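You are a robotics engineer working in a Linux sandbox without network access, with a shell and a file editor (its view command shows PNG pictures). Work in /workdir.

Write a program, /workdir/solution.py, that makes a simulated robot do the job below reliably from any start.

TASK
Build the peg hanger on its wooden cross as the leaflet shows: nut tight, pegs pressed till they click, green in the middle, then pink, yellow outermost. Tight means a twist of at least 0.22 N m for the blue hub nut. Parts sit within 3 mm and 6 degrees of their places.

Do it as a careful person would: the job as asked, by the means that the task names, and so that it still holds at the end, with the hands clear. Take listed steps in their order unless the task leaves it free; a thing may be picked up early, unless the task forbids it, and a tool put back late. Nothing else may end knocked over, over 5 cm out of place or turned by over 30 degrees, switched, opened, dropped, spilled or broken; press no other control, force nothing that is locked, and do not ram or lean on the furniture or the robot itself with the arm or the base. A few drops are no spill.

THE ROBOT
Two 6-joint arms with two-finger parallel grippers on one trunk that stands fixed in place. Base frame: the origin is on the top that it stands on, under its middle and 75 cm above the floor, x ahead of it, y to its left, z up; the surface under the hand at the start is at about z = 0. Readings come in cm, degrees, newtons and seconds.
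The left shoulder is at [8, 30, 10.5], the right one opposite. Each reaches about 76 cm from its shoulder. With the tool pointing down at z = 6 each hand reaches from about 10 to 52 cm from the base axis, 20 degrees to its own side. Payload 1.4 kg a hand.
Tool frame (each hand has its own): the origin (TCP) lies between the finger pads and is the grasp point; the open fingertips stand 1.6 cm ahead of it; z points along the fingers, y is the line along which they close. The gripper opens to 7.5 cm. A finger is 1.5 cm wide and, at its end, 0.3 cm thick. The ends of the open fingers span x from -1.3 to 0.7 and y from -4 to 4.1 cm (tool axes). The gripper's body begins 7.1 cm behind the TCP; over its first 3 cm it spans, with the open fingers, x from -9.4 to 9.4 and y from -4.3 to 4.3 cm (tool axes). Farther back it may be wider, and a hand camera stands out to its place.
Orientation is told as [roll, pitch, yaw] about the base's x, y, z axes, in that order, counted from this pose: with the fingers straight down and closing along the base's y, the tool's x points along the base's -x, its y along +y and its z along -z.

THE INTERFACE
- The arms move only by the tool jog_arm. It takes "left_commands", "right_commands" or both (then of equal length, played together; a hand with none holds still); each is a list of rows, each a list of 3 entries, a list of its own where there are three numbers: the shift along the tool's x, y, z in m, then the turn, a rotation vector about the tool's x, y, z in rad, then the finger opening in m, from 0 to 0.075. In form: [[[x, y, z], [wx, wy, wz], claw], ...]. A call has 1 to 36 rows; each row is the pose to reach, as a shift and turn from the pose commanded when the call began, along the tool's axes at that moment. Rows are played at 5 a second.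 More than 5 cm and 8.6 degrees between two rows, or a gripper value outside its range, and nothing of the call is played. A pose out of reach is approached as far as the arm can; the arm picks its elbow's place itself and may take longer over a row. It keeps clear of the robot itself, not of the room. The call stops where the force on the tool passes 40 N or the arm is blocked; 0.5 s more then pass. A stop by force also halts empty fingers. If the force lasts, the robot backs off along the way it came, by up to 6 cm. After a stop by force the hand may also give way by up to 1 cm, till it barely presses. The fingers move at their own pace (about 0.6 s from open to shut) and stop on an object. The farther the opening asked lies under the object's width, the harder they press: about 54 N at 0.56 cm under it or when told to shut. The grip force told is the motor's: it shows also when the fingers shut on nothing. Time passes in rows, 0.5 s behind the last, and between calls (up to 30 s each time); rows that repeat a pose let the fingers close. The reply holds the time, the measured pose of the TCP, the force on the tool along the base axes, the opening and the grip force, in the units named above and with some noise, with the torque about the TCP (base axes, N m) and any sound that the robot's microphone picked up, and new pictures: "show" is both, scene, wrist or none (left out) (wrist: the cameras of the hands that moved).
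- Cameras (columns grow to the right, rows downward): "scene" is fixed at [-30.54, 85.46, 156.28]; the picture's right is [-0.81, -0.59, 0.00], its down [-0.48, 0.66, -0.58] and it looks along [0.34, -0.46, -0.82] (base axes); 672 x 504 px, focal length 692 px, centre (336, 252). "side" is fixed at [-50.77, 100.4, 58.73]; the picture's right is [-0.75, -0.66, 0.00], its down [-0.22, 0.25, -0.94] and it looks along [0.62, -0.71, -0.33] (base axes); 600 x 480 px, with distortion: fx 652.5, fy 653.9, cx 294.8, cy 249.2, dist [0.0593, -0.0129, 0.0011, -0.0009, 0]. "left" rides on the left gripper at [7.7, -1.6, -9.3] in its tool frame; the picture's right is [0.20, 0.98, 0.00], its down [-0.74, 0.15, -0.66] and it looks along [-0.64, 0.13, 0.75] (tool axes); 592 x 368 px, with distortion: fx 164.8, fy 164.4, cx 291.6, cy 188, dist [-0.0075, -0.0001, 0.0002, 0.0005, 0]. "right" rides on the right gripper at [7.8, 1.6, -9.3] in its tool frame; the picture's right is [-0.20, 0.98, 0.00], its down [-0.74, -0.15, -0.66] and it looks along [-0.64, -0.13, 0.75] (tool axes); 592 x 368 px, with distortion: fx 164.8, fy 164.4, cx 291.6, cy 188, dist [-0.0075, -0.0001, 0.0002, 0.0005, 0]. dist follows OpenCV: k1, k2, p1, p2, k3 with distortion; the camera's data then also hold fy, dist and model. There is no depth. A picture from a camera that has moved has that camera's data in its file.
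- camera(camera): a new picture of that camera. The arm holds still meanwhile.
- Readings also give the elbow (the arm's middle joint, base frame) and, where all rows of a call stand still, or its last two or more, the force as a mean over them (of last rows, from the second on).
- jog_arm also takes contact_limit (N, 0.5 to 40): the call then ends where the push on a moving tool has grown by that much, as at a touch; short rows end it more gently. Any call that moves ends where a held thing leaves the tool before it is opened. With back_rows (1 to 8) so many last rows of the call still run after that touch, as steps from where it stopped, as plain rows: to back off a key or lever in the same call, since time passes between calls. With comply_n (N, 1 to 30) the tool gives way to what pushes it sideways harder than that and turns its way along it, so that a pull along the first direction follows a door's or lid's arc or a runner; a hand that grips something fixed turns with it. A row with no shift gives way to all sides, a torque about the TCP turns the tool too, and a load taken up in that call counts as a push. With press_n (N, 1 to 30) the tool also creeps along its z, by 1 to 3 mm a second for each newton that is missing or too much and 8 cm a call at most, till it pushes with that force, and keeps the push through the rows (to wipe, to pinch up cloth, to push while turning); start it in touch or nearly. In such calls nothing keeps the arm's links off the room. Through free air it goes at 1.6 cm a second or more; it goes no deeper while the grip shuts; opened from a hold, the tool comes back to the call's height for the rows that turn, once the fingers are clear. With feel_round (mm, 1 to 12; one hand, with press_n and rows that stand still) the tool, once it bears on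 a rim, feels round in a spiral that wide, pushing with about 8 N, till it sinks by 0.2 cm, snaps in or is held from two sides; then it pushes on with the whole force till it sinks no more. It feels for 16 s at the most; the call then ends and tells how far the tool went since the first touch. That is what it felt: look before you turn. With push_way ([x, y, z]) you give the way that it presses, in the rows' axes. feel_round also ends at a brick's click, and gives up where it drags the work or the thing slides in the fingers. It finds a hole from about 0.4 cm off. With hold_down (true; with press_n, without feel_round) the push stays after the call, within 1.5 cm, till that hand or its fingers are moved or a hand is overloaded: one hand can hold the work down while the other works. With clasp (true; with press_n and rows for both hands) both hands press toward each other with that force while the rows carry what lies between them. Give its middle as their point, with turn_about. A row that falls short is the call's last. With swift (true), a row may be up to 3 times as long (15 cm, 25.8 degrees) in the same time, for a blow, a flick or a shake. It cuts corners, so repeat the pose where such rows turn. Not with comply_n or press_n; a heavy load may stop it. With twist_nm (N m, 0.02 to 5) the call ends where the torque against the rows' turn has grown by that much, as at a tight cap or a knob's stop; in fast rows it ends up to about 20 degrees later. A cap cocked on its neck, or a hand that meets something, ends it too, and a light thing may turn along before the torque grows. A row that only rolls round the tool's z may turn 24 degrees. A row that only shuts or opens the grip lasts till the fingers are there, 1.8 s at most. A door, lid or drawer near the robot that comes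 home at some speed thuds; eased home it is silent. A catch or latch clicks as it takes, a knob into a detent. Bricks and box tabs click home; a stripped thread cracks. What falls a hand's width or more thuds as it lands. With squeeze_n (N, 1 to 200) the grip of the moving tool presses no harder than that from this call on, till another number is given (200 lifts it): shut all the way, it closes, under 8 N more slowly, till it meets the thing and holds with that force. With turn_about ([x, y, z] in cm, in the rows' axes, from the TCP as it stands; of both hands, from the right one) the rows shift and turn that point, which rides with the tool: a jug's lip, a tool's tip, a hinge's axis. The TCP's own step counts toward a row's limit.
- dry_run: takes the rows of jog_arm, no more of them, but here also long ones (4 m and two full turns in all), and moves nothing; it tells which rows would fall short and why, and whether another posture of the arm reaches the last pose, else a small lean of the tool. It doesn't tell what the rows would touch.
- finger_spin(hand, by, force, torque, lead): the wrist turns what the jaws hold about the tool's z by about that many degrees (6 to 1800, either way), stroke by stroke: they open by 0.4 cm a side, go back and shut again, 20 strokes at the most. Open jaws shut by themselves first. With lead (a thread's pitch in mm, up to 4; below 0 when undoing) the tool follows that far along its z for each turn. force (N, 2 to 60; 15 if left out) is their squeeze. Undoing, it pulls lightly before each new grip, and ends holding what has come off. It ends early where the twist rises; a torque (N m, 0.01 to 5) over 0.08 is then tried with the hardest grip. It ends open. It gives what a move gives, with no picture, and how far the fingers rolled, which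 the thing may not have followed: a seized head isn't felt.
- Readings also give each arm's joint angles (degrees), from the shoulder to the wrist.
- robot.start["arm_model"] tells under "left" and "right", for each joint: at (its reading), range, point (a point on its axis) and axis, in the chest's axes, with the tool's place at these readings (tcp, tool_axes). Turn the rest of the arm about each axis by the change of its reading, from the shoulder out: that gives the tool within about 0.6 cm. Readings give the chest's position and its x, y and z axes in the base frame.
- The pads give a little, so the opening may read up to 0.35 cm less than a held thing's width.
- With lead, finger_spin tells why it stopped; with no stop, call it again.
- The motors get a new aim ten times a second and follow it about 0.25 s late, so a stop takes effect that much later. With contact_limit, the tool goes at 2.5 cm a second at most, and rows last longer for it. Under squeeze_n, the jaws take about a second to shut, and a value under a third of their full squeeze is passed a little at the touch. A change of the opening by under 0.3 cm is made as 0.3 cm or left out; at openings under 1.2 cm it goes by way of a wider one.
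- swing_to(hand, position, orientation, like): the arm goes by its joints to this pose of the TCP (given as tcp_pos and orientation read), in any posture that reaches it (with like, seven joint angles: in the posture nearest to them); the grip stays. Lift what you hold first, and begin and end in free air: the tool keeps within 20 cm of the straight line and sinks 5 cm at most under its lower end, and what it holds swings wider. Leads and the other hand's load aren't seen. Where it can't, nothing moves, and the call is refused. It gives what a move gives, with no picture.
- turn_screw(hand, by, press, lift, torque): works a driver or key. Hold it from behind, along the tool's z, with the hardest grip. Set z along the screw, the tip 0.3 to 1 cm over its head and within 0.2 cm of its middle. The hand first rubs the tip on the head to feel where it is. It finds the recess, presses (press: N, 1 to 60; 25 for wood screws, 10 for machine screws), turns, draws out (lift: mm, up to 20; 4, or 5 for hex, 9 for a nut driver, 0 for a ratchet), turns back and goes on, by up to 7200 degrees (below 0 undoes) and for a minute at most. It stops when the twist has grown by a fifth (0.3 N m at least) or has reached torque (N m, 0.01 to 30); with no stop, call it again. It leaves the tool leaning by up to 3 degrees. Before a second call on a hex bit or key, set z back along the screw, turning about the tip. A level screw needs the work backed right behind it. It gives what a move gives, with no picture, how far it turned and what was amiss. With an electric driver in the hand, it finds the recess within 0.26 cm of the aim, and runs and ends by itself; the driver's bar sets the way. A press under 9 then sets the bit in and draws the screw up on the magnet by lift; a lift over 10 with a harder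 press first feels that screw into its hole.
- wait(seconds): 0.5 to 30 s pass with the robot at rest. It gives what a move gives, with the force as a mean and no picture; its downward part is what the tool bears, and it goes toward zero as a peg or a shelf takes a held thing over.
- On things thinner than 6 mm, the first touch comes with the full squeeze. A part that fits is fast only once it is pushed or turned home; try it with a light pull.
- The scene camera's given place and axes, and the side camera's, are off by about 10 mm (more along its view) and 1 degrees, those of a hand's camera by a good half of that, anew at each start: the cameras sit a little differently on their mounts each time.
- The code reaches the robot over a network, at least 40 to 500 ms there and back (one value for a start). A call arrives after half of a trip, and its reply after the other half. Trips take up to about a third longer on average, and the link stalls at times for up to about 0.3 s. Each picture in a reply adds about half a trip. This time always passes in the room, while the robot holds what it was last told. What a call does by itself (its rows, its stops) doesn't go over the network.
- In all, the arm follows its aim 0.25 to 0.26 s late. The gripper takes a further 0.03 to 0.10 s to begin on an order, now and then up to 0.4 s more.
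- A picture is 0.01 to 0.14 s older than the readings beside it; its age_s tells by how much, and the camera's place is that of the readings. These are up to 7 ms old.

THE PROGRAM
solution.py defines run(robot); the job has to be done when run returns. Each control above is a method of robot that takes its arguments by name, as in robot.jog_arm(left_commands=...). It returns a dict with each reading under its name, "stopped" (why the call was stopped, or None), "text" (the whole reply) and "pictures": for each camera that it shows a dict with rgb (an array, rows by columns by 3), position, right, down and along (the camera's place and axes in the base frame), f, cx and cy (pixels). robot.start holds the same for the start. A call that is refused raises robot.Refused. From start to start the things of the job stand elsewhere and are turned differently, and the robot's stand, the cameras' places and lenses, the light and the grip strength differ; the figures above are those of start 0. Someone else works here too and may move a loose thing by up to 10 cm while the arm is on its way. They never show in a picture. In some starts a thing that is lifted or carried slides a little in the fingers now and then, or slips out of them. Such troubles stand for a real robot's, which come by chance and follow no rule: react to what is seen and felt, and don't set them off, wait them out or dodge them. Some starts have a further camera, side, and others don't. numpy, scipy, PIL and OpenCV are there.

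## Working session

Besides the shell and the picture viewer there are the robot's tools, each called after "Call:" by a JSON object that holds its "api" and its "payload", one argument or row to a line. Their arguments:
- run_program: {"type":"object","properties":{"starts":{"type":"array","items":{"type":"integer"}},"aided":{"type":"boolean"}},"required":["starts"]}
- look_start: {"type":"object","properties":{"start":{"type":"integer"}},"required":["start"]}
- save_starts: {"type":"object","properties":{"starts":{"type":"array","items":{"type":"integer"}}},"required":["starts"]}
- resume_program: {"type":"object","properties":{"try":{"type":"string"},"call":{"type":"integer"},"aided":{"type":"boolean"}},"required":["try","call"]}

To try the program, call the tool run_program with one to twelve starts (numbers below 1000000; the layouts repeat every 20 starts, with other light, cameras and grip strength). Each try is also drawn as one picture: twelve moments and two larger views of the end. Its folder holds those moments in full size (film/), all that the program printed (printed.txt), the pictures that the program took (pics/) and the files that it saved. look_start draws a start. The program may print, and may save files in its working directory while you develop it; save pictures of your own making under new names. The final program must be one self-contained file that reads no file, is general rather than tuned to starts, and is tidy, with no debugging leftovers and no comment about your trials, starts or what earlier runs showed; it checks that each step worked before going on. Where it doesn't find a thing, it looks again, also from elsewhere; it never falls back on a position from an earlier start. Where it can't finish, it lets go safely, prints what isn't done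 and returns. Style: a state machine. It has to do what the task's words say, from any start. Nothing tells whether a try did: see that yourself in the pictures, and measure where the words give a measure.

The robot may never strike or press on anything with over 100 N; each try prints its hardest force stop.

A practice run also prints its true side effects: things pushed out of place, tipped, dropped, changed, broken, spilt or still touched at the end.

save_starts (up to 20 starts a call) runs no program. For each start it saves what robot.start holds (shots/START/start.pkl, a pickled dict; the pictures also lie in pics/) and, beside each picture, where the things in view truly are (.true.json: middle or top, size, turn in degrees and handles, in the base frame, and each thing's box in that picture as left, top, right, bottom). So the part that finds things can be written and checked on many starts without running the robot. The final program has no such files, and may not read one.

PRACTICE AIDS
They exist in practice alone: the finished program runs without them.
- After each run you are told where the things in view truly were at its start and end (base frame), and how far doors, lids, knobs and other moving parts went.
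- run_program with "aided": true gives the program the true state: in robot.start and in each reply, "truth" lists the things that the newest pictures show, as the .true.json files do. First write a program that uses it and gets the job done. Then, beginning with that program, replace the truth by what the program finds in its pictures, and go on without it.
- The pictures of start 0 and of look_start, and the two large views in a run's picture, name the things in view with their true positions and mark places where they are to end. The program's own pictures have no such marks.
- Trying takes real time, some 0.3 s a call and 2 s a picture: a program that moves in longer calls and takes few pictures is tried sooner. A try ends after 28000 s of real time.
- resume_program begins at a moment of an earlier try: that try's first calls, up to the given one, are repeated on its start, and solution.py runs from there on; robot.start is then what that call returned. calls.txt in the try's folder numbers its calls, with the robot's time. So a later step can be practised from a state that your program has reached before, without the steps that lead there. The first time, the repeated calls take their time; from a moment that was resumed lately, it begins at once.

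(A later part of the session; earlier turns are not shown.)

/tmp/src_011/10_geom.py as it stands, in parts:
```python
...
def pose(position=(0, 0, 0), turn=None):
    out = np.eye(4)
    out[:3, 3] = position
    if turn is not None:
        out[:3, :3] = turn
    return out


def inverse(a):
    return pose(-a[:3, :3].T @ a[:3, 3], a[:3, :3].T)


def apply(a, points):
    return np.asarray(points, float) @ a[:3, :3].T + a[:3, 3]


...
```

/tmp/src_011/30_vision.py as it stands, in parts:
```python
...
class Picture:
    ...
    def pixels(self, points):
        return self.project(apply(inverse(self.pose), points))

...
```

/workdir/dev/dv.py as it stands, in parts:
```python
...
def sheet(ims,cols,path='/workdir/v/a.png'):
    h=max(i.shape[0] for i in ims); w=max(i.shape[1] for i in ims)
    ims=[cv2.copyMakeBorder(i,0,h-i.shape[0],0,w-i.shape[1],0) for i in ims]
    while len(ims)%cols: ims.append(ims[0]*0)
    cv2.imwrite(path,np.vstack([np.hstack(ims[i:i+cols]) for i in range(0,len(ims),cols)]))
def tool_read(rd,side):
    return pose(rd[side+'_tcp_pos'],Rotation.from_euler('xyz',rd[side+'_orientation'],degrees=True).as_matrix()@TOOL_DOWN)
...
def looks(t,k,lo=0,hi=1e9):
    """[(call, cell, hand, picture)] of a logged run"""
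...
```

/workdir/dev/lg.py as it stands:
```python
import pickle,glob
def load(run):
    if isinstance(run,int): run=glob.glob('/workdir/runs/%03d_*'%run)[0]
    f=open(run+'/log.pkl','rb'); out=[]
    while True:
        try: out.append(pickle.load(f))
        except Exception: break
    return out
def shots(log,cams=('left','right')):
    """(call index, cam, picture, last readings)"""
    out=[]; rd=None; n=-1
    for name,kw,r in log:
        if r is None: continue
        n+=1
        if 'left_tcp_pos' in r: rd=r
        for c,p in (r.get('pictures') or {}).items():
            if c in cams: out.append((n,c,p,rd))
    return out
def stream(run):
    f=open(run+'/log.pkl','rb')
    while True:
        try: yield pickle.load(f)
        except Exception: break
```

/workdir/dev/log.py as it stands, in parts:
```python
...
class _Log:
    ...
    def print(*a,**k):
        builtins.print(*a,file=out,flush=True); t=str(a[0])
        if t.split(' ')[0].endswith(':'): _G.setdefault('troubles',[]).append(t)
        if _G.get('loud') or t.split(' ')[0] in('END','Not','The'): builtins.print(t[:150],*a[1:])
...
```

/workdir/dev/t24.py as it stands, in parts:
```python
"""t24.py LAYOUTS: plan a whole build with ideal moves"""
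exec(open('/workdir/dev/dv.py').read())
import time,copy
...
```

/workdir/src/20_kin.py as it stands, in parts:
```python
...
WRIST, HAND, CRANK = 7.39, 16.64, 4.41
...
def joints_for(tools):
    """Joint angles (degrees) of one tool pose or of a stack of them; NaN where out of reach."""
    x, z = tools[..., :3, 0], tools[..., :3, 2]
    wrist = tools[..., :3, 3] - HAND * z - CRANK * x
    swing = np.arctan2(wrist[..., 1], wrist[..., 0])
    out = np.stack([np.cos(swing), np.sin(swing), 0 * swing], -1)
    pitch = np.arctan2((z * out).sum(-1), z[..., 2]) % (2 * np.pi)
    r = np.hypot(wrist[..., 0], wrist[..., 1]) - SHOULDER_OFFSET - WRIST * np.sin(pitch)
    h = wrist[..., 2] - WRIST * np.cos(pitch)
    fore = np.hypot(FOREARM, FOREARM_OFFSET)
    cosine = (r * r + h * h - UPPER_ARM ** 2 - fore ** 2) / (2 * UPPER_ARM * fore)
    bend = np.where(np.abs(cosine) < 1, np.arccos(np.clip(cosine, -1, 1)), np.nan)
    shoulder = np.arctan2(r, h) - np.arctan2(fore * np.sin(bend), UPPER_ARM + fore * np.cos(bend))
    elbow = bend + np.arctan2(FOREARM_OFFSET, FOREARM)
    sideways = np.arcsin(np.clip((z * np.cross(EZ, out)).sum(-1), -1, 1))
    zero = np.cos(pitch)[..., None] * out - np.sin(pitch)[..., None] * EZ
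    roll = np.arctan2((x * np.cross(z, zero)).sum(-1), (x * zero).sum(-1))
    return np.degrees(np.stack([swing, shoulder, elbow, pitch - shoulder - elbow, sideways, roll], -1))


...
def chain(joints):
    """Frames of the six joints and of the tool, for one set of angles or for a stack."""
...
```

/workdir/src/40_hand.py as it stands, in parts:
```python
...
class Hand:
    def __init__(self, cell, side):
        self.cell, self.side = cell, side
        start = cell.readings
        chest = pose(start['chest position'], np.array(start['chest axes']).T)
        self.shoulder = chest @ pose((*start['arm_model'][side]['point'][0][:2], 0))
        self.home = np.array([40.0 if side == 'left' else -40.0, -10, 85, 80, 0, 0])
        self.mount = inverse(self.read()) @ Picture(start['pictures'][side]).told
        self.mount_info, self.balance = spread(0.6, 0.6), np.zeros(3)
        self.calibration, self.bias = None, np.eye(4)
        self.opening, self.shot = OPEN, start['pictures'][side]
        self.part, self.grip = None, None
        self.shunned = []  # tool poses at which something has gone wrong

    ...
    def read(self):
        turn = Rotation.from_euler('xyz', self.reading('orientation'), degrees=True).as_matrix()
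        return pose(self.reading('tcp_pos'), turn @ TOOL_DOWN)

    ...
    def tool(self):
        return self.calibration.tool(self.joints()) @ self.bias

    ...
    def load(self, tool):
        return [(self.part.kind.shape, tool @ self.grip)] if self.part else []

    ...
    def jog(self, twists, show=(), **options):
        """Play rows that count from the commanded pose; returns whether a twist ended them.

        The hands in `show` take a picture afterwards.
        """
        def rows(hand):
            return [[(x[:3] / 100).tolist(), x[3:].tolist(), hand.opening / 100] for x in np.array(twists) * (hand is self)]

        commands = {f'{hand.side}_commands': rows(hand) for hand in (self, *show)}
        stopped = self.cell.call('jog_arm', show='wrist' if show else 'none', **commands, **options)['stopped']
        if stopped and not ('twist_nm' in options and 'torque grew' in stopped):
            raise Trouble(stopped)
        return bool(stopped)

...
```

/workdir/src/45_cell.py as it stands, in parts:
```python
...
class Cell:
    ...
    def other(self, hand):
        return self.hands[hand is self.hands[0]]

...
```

```bash
cd /workdir && export OMP_NUM_THREADS=1 && grep -h '^    !' runs/012_start*/trace.txt | sed 's/^    ! [0-9]* //; s/row [0-9]*/row/' | cut -c1-110 | sort | uniq -c; python dev/q.py 12 26 31 34 36 21 27 | cut -c1-300
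```

```text
    175 None None OUT OF REACH
      5 None stopped in row (left hand): the held thing left the tool; the commanded pose is now the measured one 
      9 None stopped in row (left hand): the torque grew by the amount asked; the commanded pose is now the measured o
      2 None stopped in row (right hand): the torque grew by the amount asked; the commanded pose is now the measured 
     49 snap None 
== 26
 SURV ?r
n=11 l white  c2.0 lean 22/24: C 0.19 0.06 0.10 P.. 0.07 C 0.05 0.10 P.. 0.05
n=43 r white  c1.6 lean 10/8: C 0.09 0.14 P.. 0.05
n=63 l white  c2.0 lean 24/24: C 0.08 0.04 0.04 0.04 0.06 P.. 0.04
n=86 l white  c1.7 lean 1/0: C 0.18 0.10 0.04 0.09 P.. 0.05 SURV
n=113 l blue  c1.5 lean 8/8: C 0.06 0.04 P.. 0.06
  !! SCREW: the nut is not seen on the bolt SURV ?l ?l ?l ?l ?l tq TIGH ?l ?l ?l ?l SURV
n=237 r green  c1.5 lean 12/12: C 0.06 0.04 P.. 0.01. snap..
n=260 r pink  c1.4 lean 8/8: C 0.01 0.01 P.. 0.02. snap..
n=284 r pink  c1.4 lean 12/12: C 0.07 0.07 0.13 0.07 P.. 0.05 C 0.03 0.05 0.09 P snap..
n=317 r pink  c0.9 lean 0/0: C 0.02 0.04 P.. 0.02 snap..
n=338 r pink  c0.9 lean 1/0: C 0.05 0.06 P.. 0.02. snap..
n=361 r yellow  c1.7 lean 16/16: C 0.16 0.10 P.. 0.09. snap..
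n=382 r yellow  c1.8 lean 20/20: C 0.03 0.05 0.01 0.02 P snap..
n=405 r yellow  c0.9 lean 1/1: C ?l 0.03 ?l 0.03 0.11 0.04 P.. ?l 0.08 snap.. ?l
n=429 r yellow  c0.8 lean 0/0: C 0.11 OOR OOR OOR OOR 0.01 C OOR 0.04 OOR
  !! ALIGN: jog_arm was refused: the rows must be a list of 1 to 36 entries SET_
n=456 r yellow  c1.2 lean 0/0: C 0.04 0.07 P.. 0.06 snap.. SURV
  !! END t=1116 calls=485 cpu=196 rss=273 setbacks=2.9 {'SCREW: the nut is not seen on the bolt': 1, 'ALIGN: jog_arm was refused: the r
== 31
 SURV
n=11 l white  c1.7 lean 21/16: C 0.06 0.02 P.. 0.04
n=32 l white  c1.0 lean 1/8: C 0.08 0.05 P.. 0.04
n=51 r white  c5.2 lean 46/40: C g 0.09 0.01 P.. 0.11
n=74 l white  c1.0 lean 3/8: C 0.06 0.01 0.06 P.. 0.02 SURV
n=100 l blue  c1.4 lean 12/12: C 0.11 0.05 P.. 0.04 tq TIGH SURV
n=235 r green  c2.4 lean 28/28: C 0.16 0.09 P.. 0.10. snap..
n=257 l pink  c2.0 lean 24/24: C 0.24 0.36 P snap..
n=277 r pink  c2.9 lean 36/36: C 0.00 0.04 P.. 0.02. snap..
n=299 r pink  c1.6 lean 11/12: C 0.10 0.09 0.05 P.. 0.03 snap..
n=323 r pink  c1.8 lean 16/16: C 0.18 0.12 P OOR.. 0.10 C 0.08 0.06 P.. 0.04. snap..
n=355 r yellow  c6.1 lean 44/44: C g 0.05 ?r 0.03 P.. ?r 0.03. snap.. ?r
n=378 l yellow  c2.8 lean 36/36: C 0.06 0.07 P.. 0.04 snap..
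n=401 r yellow  c1.4 lean 7/8: C 0.05 0.04 P.. 0.06. snap..
n=424 r yellow  c1.8 lean 17/16: C OOR OOR OOR 0.04 OOR 0.04 0.11(z-0.2) 0.13(z-0.2) OOR 0.13(z-0.2) P.. 0.06 OOR C OOR 0.12 0.11 P OOR OOR.. 0.12 C 0.06 0.09 0.16 P OOR OOR.. 0.10 C 0.07 0.16 0.08 P OOR OOR.. 0.14 C 0.15 0.05 0.09 0.14 0.07 P OOR OOR.. 0.12 C 0.11 0.14 P OOR.. 0.07 C 0.14 0.05 P OO
  !! END t=1294 calls=688 cpu=241 rss=278 setbacks=6.6 {}
== 34
 SURV
n=11 l white  c1.3 lean 13/8: C 0.04 0.06 0.01 0.09 P.. 0.07
n=32 l white  c0.7 lean 6/0: C 0.01 0.02 P.. 0.04
n=51 l white  c2.4 lean 10/4:
n=52 l white  c2.4 lean 25/4:
n=53 l white  c1.1 lean 11/4:
n=54 l white  c0.9 lean 5/4: C 0.05 0.05 P.. 0.02
n=76 l white  c2.9 lean 4/4: C 0.11 0.02 0.03 P.. 0.05 SURV
n=107 l blue  c0.9 lean 1/0: C 0.05 0.04 P.. 0.06 tq TIGH SURV
n=222 r green  c2.2 lean 24/24: C 0.07 0.04 P.. 0.09 snap..
n=243 l pink  c1.6 lean 16/16: C 0.06 0.10 P.. 0.05. snap..
n=266 r pink  c2.5 lean 32/32: C 0.09 0.08 0.07 0.09 0.07 P.. 0.06 snap..
n=290 r pink  c1.7 lean 12/12: C 0.08 0.06 P.. 0.06 snap..
n=311 r pink  c1.8 lean 12/12: C OOR 0.02 0.04 P.. 0.06 snap.. OOR
n=333 l yellow  c3.2 lean 24/24:
  !! FETCH: the fingers do not get over the yellow peg SURV
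n=346 l yellow  c3.9 lean 28/28: C g 0.04 0.08 0.09 0.06 0.06 P.. 0.03 snap..
n=372 l yellow  c4.1 lean 49/48: C 0.03 0.03 P.. 0.03. snap..
n=395 r yellow  c1.6 lean 11/12: C 0.04 0.08 0.03 P.. 0.14 snap..
n=417 r yellow  c1.8 lean 11/12: C 0.06 0.05 P.. 0.06. snap.. SURV
  !! END t=1153 calls=445 cpu=201 rss=273 setbacks=2.5 {'FETCH: the fingers do not get over the yellow peg': 1}
== 36
 SURV
n=11 l white  c1.7 lean 15/16: C 0.06 0.02 P.. 0.04
n=34 l white  c2.4 lean 12/12: C 0.11 g 0.31(z-1.0) g 0.38(z-1.8) g 0.61(z-2.9) g 0.70(z-3.5) P.. g 2.12(z-2.8) C g 0.50(z-1.9) SET_ OOR GAUGE GAUGE
n=63 l white  c0.8 lean 2/0: OOR C 0.04 0.07 0.04 P.. 0.04
n=88 l white  c2.3 lean 16/16: C g 0.15 0.04 0.09 P.. 0.12
n=110 l white  c1.7 lean 0/0:
  !! FETCH: the fingers do not get down to the white arm SURV
n=121 l white D c6.7 lean 11/0:
n=122 r white  c2.8 lean 24/24: C 0.11 0.07 0.04 0.05 P.. 0.03 SURV
n=149 l blue  c1.4 lean 2/12: C 0.03 0.01 0.05 P.. 0.08 tq TIGH SURV
n=288 r green  c2.3 lean 28/28: C g 0.12 0.13 P.. 0.07. snap..
n=310 l pink  c2.0 lean 24/24: C 0.19 0.22 P snap..
n=330 r pink  c2.8 lean 36/36: C 0.13 0.15 P.. 0.09. snap..
n=354 r pink  c1.4 lean 12/12: C 0.04 0.08 0.10 0.08 0.07 P snap..
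n=375 r pink  c1.8 lean 15/16: C OOR 0.06 OOR OOR OOR 0.07 OOR 0.06 OOR 0.07 OOR 0.06 P OOR OOR.. 0.04 OOR C 0.10 OOR OOR OOR 0.11 OOR 0.13 OOR 0.12 OOR 0.07 P OOR OOR.. 0.09 C 0.13 0.15 P OOR OOR.. 0.13 C 0.12 OOR OOR OOR 0.09 OOR 0.09 OOR 0.09 OOR 0.10 P OOR OOR.. 0.06 OOR C 0.09 OOR OOR OOR 0.07 
  !! FINISH: the left hand has fallen short SET_ OOR
  !! FINISH: the left hand has fallen short SET_
  !! Not done: a pink peg is not on; a yellow peg is not on; a yellow peg is not on; a yellow peg is not on; a yellow peg is not on
  !! END t=1238 calls=617 cpu=252 rss=275 setbacks=8.4 {'FETCH: the fingers do not get down to the white arm': 1, 'FINISH: the left han
== 21
 SURV
n=11 l white  c0.6 lean 0/0: C 0.03 0.03 0.04 P.. 0.07
n=32 l white  c0.7 lean 8/0: C 0.04 0.07 P.. 0.06
n=51 l white  c1.2 lean 4/4: C 0.17 0.08 0.03 P.. 0.07
n=72 l white  c0.8 lean 6/4: C 0.10 0.06 P.. 0.07 SURV
n=96 l blue  c0.8 lean 1/0: C 0.09 0.04 P.. 0.01 tq TIGH SURV
n=213 r green  c2.3 lean 28/28: C 0.08 0.03 0.06 0.05 0.12 P.. 0.05. snap..
n=238 l pink  c1.2 lean 8/8: C 0.10 0.07 P.. 0.06 snap..
n=262 l pink  c2.5 lean 32/32: C g 0.09 0.08 0.03 P.. 0.05 snap..
n=287 r pink  c1.3 lean 11/12: C g 0.09 g 0.07 C 0.05 0.05 P.. 0.10 snap..
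n=312 r pink  c2.0 lean 16/16: C OOR 0.04 0.03 0.05 P.. 0.05. snap..
n=335 l yellow  c1.7 lean 20/20: C g 0.06 0.02 P.. 0.08. snap..
n=360 l yellow  c2.1 lean 24/24: C g 0.01 0.09 0.03 P.. 0.01 snap..
n=383 r yellow  c1.1 lean 8/8: C g 0.28 0.25 P.. g 0.21(z+0.3)..... C g 0.30 0.27 g 0.05 C 0.01 g 0.30 C g 0.01 0.12 P.. g 0.19. snap..
n=431 r yellow  c2.1 lean 11/12: C 0.07 0.02 0.04 P.. 0.06. snap.. SURV
  !! END t=980 calls=460 cpu=198 rss=277 setbacks=0.3 {}
== 27
 SURV
n=11 l white  c2.8 lean 24/24:
n=12 l white  c3.0 lean 20/20: C 0.10 0.07 0.08 0.05 P.. 0.04
n=34 l white  c1.5 lean 20/8: C g 0.02 0.01 0.03 0.04 P.. 0.04
n=56 l white  c2.8 lean 25/24: C g 0.11(z-0.2) 0.03 0.03 0.09 0.07 P.. 0.10
n=81 l white  c5.9 lean 8/8: C g 0.06 g 0.05 0.06 0.08 P.. 0.06 SURV
n=110 l blue  c1.4 lean 3/16: C 0.12 0.03 P.. 0.08 tq TIGH SURV
n=243 r green  c2.0 lean 16/16: C 0.04 0.02 P.. 0.09. snap..
n=265 r pink  c2.1 lean 24/24: C 0.20 0.09 P snap..
n=282 r pink  c2.2 lean 24/24: C 0.05 0.08 g 0.14 0.06 P.. g 0.07 snap..
n=305 r pink  c1.3 lean 8/8: C 0.04 0.04 0.03 P.. 0.04 snap..
n=328 r pink  c1.2 lean 4/4: C 0.08 0.06 P.. 0.03 snap..
n=348 r yellow  c4.4 lean 28/28: C 0.12 0.14 0.16 0.16(z+0.2) P snap..
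n=368 l yellow  c3.4 lean 44/44: C 0.08 0.05 0.01 P.. 0.05. snap..
n=393 r yellow  c1.0 lean 4/4: C 0.05 0.04 P.. 0.03 snap..
n=416 r yellow  c1.2 lean 1/0: C 0.10 0.00 0.02 0.04 P.. 0.08. snap.. SURV
  !! END t=1180 calls=447 cpu=191 rss=273 setbacks=0.5 {}
```

```bash
cd /workdir && export OMP_NUM_THREADS=1 && cat > dev/t25.py <<'EOF'
"""all short-falls of a try with both arms' joints"""
exec(open('/workdir/dev/dv.py').read())
import re,collections
out=[]; texts=collections.Counter()
for d in sorted(glob.glob('/workdir/runs/0%s_start*'%sys.argv[1])):
    n=-1; prev=None
    for name,kw,r in lg.stream(d):
        if r is None: continue
        n+=1
        if n==0: sh={s:pose(r['chest position'],np.array(r['chest axes']).T)@pose((*r['arm_model'][s]['point'][0][:2],0)) for s in('left','right')}
        q={s:joints_for(inverse(sh[s])@tool_read(r,s)) for s in sh}
        t=[l for l in r['text'].split('\n') if 'out of reach' in l]
        mv=[s for s in sh if s+'_commands' in kw and np.abs(np.array([x[0]+x[1] for x in kw[s+'_commands']])).max()>0]
        out.append(dict(run=d.split('/')[-1],n=n,q=q,sh=sh,w={s:r[s+'_width'] for s in sh},text=t[0] if t else None,mv=mv,rows=kw.get(mv[0]+'_commands') if mv else None,prev=prev)); prev=q
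        if t: texts[re.sub(r'[-0-9.]+','#',t[0])[:330]]+=1
pickle.dump(out,open('/tmp/oor%s.pkl'%sys.argv[1],'wb'))
for t,c in texts.most_common(12): print(c,t)
EOF
python dev/t25.py 12; python dev/t25.py 11 >/dev/null; python dev/t25.py 10 > /dev/null
```

```text
163 right hand out of reach, approached as far as the arm can: row # (row #: the arm would meet the other arm; short by # cm and # degrees)
11 left hand out of reach, approached as far as the arm can: row # (row #: the arm would meet the other arm; short by # cm and # degrees)
1 right hand out of reach, approached as far as the arm can: row # (row #: the arm can't take that pose from this posture; short by # cm and # degrees)
```

```bash
cd /workdir && export OMP_NUM_THREADS=1 && cat > dev/t26.py <<'EOF'
exec(open('/workdir/dev/dv.py').read())
import re
D=[x for t in('12','11','10') for x in pickle.load(open('/tmp/oor%s.pkl'%t,'rb'))]
def seg(a,b,n=12): return a+np.outer(np.linspace(0,1,n),b-a)
def skel(x,s):
    F=[x['sh'][s]@f for f in chain(x['q'][s])]; p=[f[:3,3] for f in F]; T=F[6]; m=1 if s=='right' else -1; w=x['w'][s]
    box=np.array([(a,b,-7.6) for a in np.linspace(-8.5,-0.3,4) for b in np.linspace(-4,4,4)])
    return dict(up=seg(p[1],p[2]),fore=seg(p[2],p[3]),wr=seg(p[3],p[4]),j6=seg(p[4],apply(T,(-CRANK,0,-8))),body=apply(T,box),fing=np.vstack([apply(T,seg(np.array([-3,k*(w/2+1),-6]),np.array([0,k*w/2,1.6]))) for k in(1,-1)]),cam=apply(T,seg(np.array([7.8,1.6*m,-9.3]),np.array([10,2*m,-12.]),3)))
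def dists(x):
    A,B=skel(x,'left'),skel(x,'right')
    return sorted((np.linalg.norm(A[a][:,None]-B[b],axis=2).min(),a,b) for a in A for b in B)
last=None
for x in D:
    if np.isnan(x['q']['left']).any() or np.isnan(x['q']['right']).any(): continue
    x['d']=dists(x)
    if x['text'] and 'other arm' in x['text']:
        key=(x['run'],x['d'][0][1:])
        if key!=last: print(x['run'],x['n'],x['mv'],len(x['rows'] or ()),re.findall(r'row (\d+):.*short by (\S+)',x['text']),[(round(float(d),1),a,b) for d,a,b in x['d'][:4]])
        last=key
ok=[x for x in D if 'd' in x and not x['text'] and x['mv']]
import collections
m=collections.defaultdict(list)
for x in ok: m[x['d'][0][1:]].append(round(float(x['d'][0][0]),1))
for k,v in m.items():
    if min(v)<14: print(k,len(v),sorted(v)[:8])
EOF
python dev/t26.py | cut -c1-200
```

```text
012_start21 320 ['right'] 18 [('17', '1.1')] [(14.0, 'fore', 'body'), (14.1, 'up', 'body'), (14.5, 'fore', 'cam'), (15.0, 'body', 'fing')]
012_start24 21 ['right'] 32 [('26', '1.7')] [(10.7, 'body', 'body'), (11.0, 'body', 'fing'), (12.6, 'j6', 'body'), (12.6, 'wr', 'body')]
012_start24 114 ['right'] 9 [('7', '1.1')] [(5.1, 'body', 'fing'), (8.0, 'fing', 'fing'), (10.0, 'body', 'body'), (10.6, 'j6', 'fing')]
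012_start26 442 ['right'] 8 [('7', '3.1')] [(10.9, 'body', 'body'), (10.9, 'body', 'fing'), (12.9, 'j6', 'body'), (13.2, 'wr', 'body')]
012_start26 444 ['right'] 7 [('1', '0.7')] [(10.9, 'body', 'fing'), (10.9, 'body', 'body'), (12.9, 'j6', 'body'), (13.1, 'wr', 'body')]
012_start26 448 ['right'] 21 [('1', '0.5')] [(10.9, 'body', 'body'), (10.9, 'body', 'fing'), (12.9, 'j6', 'body'), (13.1, 'wr', 'body')]
012_start31 337 ['right'] 4 [('1', '0.7')] [(7.3, 'body', 'body'), (9.8, 'cam', 'cam'), (10.0, 'body', 'cam'), (10.1, 'body', 'fing')]
012_start34 321 ['left'] 13 [('10', '0.6')] [(7.9, 'body', 'cam'), (11.3, 'j6', 'cam'), (11.4, 'wr', 'cam'), (12.8, 'fore', 'cam')]
012_start35 119 ['left'] 32 [('30', '1.1')] [(11.8, 'body', 'wr'), (12.0, 'body', 'fore'), (12.2, 'fing', 'body'), (12.6, 'body', 'j6')]
012_start36 57 ['left'] 11 [('9', '0.8')] [(7.6, 'body', 'body'), (10.3, 'body', 'fing'), (10.5, 'body', 'cam'), (10.8, 'j6', 'body')]
011_start0 96 ['right'] 10 [('5', '1.3')] [(5.6, 'body', 'fing'), (6.4, 'body', 'body'), (7.1, 'j6', 'body'), (7.5, 'fing', 'fing')]
011_start13 96 ['right'] 12 [('8', '0.7')] [(2.7, 'body', 'fing'), (4.4, 'body', 'body'), (4.7, 'fing', 'fing'), (6.4, 'cam', 'body')]
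011_start13 414 ['right'] 26 [('24', '0.8')] [(2.6, 'body', 'body'), (5.0, 'fing', 'body'), (6.1, 'j6', 'body'), (6.6, 'body', 'j6')]
011_start6 111 ['right'] 13 [('6', '0.6')] [(2.9, 'body', 'fing'), (5.0, 'j6', 'body'), (5.2, 'body', 'body'), (5.4, 'fing', 'fing')]
011_start6 569 ['left'] 5 [('4', '1.9')] [(9.0, 'body', 'body'), (9.2, 'fing', 'body'), (10.1, 'body', 'j6'), (10.2, 'body', 'wr')]
011_start9 268 ['right'] 16 [('6', '1.2')] [(5.0, 'body', 'body'), (5.2, 'body', 'fing'), (7.7, 'j6', 'body'), (8.0, 'body', 'j6')]
011_start9 275 ['right'] 14 [('7', '1.3')] [(4.9, 'body', 'fing'), (5.5, 'body', 'body'), (6.4, 'j6', 'body'), (7.5, 'wr', 'body')]
('body', 'fing') 238 [0.5, 1.1, 2.1, 4.6, 5.0, 6.2, 6.8, 7.0]
('fing', 'body') 201 [5.5, 6.6, 8.8, 9.2, 9.2, 9.3, 9.3, 9.3]
('fing', 'fing') 88 [6.8, 7.2, 7.2, 7.3, 7.3, 7.4, 7.4, 7.6]
('fing', 'cam') 118 [7.5, 7.6, 7.7, 7.8, 7.8, 7.8, 7.9, 7.9]
('body', 'cam') 685 [4.4, 5.4, 5.4, 5.4, 5.5, 5.5, 5.9, 6.0]
('cam', 'cam') 38 [8.1, 11.3, 15.3, 16.0, 16.2, 16.7, 17.0, 17.3]
('up', 'cam') 83 [12.6, 12.6, 12.6, 12.7, 12.7, 12.7, 12.8, 13.1]
('body', 'body') 3939 [2.6, 3.0, 3.9, 4.6, 4.8, 5.0, 5.3, 5.5]
('fore', 'body') 30 [8.6, 9.3, 11.3, 11.4, 16.8, 17.2, 25.6, 31.7]
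('body', 'up') 251 [11.5, 11.7, 11.8, 11.8, 11.8, 11.9, 11.9, 11.9]
('cam', 'body') 617 [1.6, 4.0, 4.4, 4.9, 5.3, 5.3, 5.6, 5.8]
('up', 'body') 253 [10.9, 11.0, 11.1, 11.3, 11.3, 11.3, 13.7, 19.1]
('cam', 'fing') 56 [3.3, 11.5, 14.0, 15.1, 16.0, 16.1, 16.2, 16.2]
('body', 'wr') 16 [10.2, 10.3, 10.4, 11.4, 11.5, 11.6, 11.6, 19.0]
('wr', 'body') 9 [9.5, 11.3, 11.4, 11.6, 11.6, 11.7, 23.8, 24.4]
('j6', 'body') 1 [9.4]
('body', 'fore') 10 [11.3, 11.4, 11.5, 11.6, 11.7, 11.7, 18.8, 19.1]
('cam', 'fore') 11 [8.7, 8.9, 9.2, 9.7, 9.8, 10.0, 10.1, 10.4]
```

```bash
cd /workdir && export OMP_NUM_THREADS=1 && cat > dev/t27.py <<'EOF'
exec(open('/workdir/dev/t26.py').read().split('last=None')[0])
want=[('012_start21',320),('012_start24',21),('012_start26',444),('012_start31',337),('012_start34',321),('012_start35',119),('012_start36',57),('011_start13',414)]
ims=[]
for x in D:
    if (x['run'],x['n']) in want:
        print(x['run'],x['n'],x['q']['left'].round(0),x['q']['right'].round(0),x['w'],x['text'][-110:])
        im=np.full((330,700,3),255,np.uint8)
        for s,c in(('left',(0,0,220)),('right',(220,0,0))):
            for k,P in skel(x,s).items():
                for p in P:
                    cc=(0,160,0) if k=='cam' else c
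                    cv2.circle(im,(int(175-p[1]*4.5),int(300-p[0]*4.5)),2,cc,-1); cv2.circle(im,(int(525-p[1]*4.5),int(300-p[2]*4.5)),2,cc,-1)
        cv2.putText(im,'%s %d %s'%(x['run'],x['n'],x['mv']),(5,15),0,0.5,(0,0,0)); ims.append(im)
sheet(ims,2)
EOF
python dev/t27.py | cut -c1-260
```

```text
012_start21 320 [-21.  19.  80.  66. -10.  37.] [  78.   27.   60.   84.  -16. -102.] {'left': 0.0, 'right': 1.22} ched as far as the arm can: row 17 (row 17: the arm would meet the other arm; short by 1.1 cm and 1.0 degrees)
012_start24 21 [-44.  37.  49.  85.   6. -45.] [ 18.  33.  40.  75.  22. -47.] {'left': 1.09, 'right': 0.0} ched as far as the arm can: row 26 (row 26: the arm would meet the other arm; short by 1.7 cm and 3.0 degrees)
012_start26 444 [-69. -13. 114.  71.  14. -69.] [  72.  -11.   97.   85.   -1. -105.] {'left': 0.0, 'right': 1.19} oached as far as the arm can: row 1 (row 1: the arm would meet the other arm; short by 0.7 cm and 1.0 degrees)
012_start31 337 [-37. -20. 120.  71.  11. -50.] [ 58.  24.  71.  72. -13.  53.] {'left': 0.0, 'right': 1.2} oached as far as the arm can: row 1 (row 1: the arm would meet the other arm; short by 0.7 cm and 1.0 degrees)
012_start34 321 [-33.  31.  60.  79. -12.  61.] [  72.   17.   77.   84.  -12. -107.] {'left': 0.0, 'right': 1.18} ched as far as the arm can: row 10 (row 10: the arm would meet the other arm; short by 0.6 cm and 3.0 degrees)
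012_start35 119 [-48.  39.  39.  73. -13.  25.] [ 46.  -5. 122.  65.  -1. -77.] {'left': 0.0, 'right': 1.01} ched as far as the arm can: row 30 (row 30: the arm would meet the other arm; short by 1.1 cm and 2.0 degrees)
012_start36 57 [-37.  -1. 114.  66.   6.  78.] [ 67.  15.  89.  75. -32.  93.] {'left': 1.1, 'right': 0.0} oached as far as the arm can: row 9 (row 9: the arm would meet the other arm; short by 0.8 cm and 3.0 degrees)
011_start13 414 [-49. -17. 104.  75.  17. -48.] [ 56.  20.  70.  64.  -3. -32.] {'left': 2.27, 'right': 7.47} ched as far as the arm can: row 24 (row 24: the arm would meet the other arm; short by 0.8 cm and 1.0 degrees)
```

View /workdir/v/a.png

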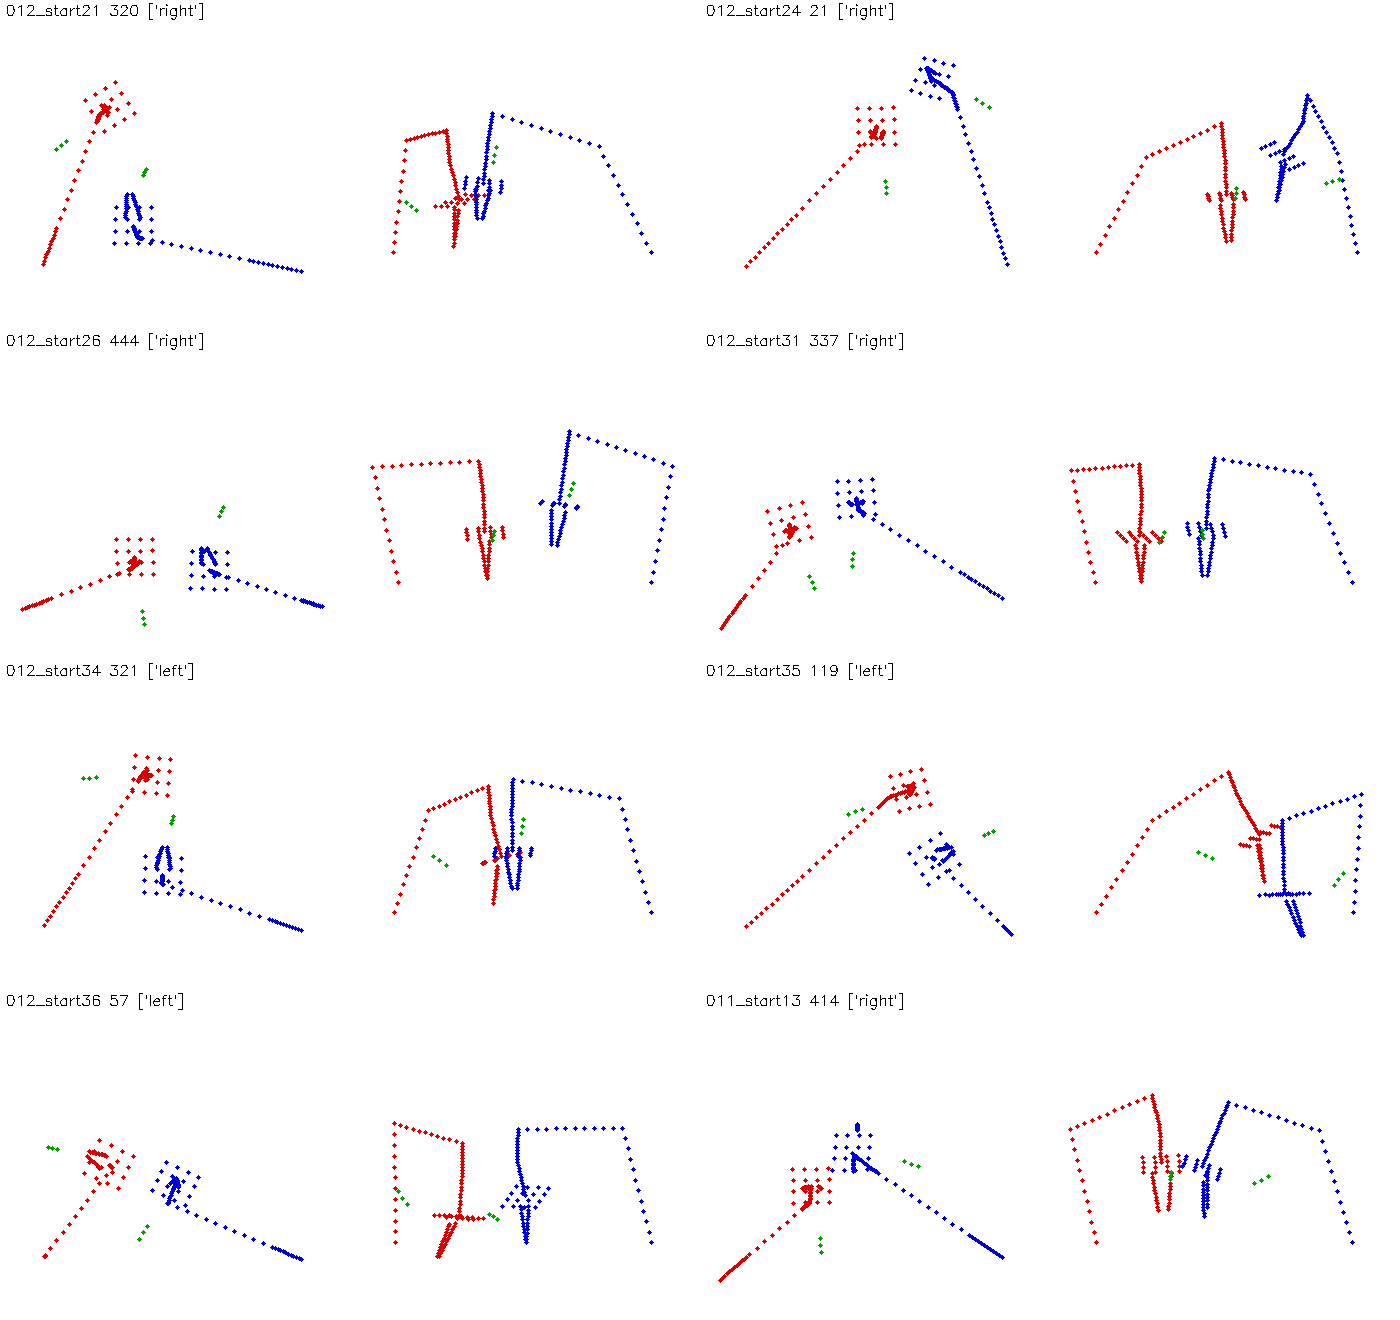

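```bash
cd /workdir && export OMP_NUM_THREADS=1 && cat > /tmp/t.py <<'EOF'
exec(open('/workdir/dev/dv.py').read())
ims=[]
for t,k,lo,hi in ((12,26,440,447),(12,31,333,338)):
    L=looks(t,k,lo,hi)[:2]
    for n,cell,h,p in L:
        im=cv2.resize((p.rgb[...,::-1]*1.8).clip(0,255).astype(np.uint8),None,fx=1.5,fy=1.5,interpolation=cv2.INTER_CUBIC)
        o=cell.other(h); T=o.tool()
        for y in range(-12,13,2):
            for x in (-8.5,-0.3):
                q=p.pixels(apply(T,[(x,y,-7.6)]))[0]*1.5; cv2.circle(im,(int(np.clip(q[0],-9,2000)),int(np.clip(q[1],-9,2000))),2,(0,0,255) if abs(y)<=4 else (0,255,0),-1)
        ims.append(np.ascontiguousarray(im[::-1,::-1]))
sheet(ims,2)
EOF
python /tmp/t.py
```

```text
(no output)
```

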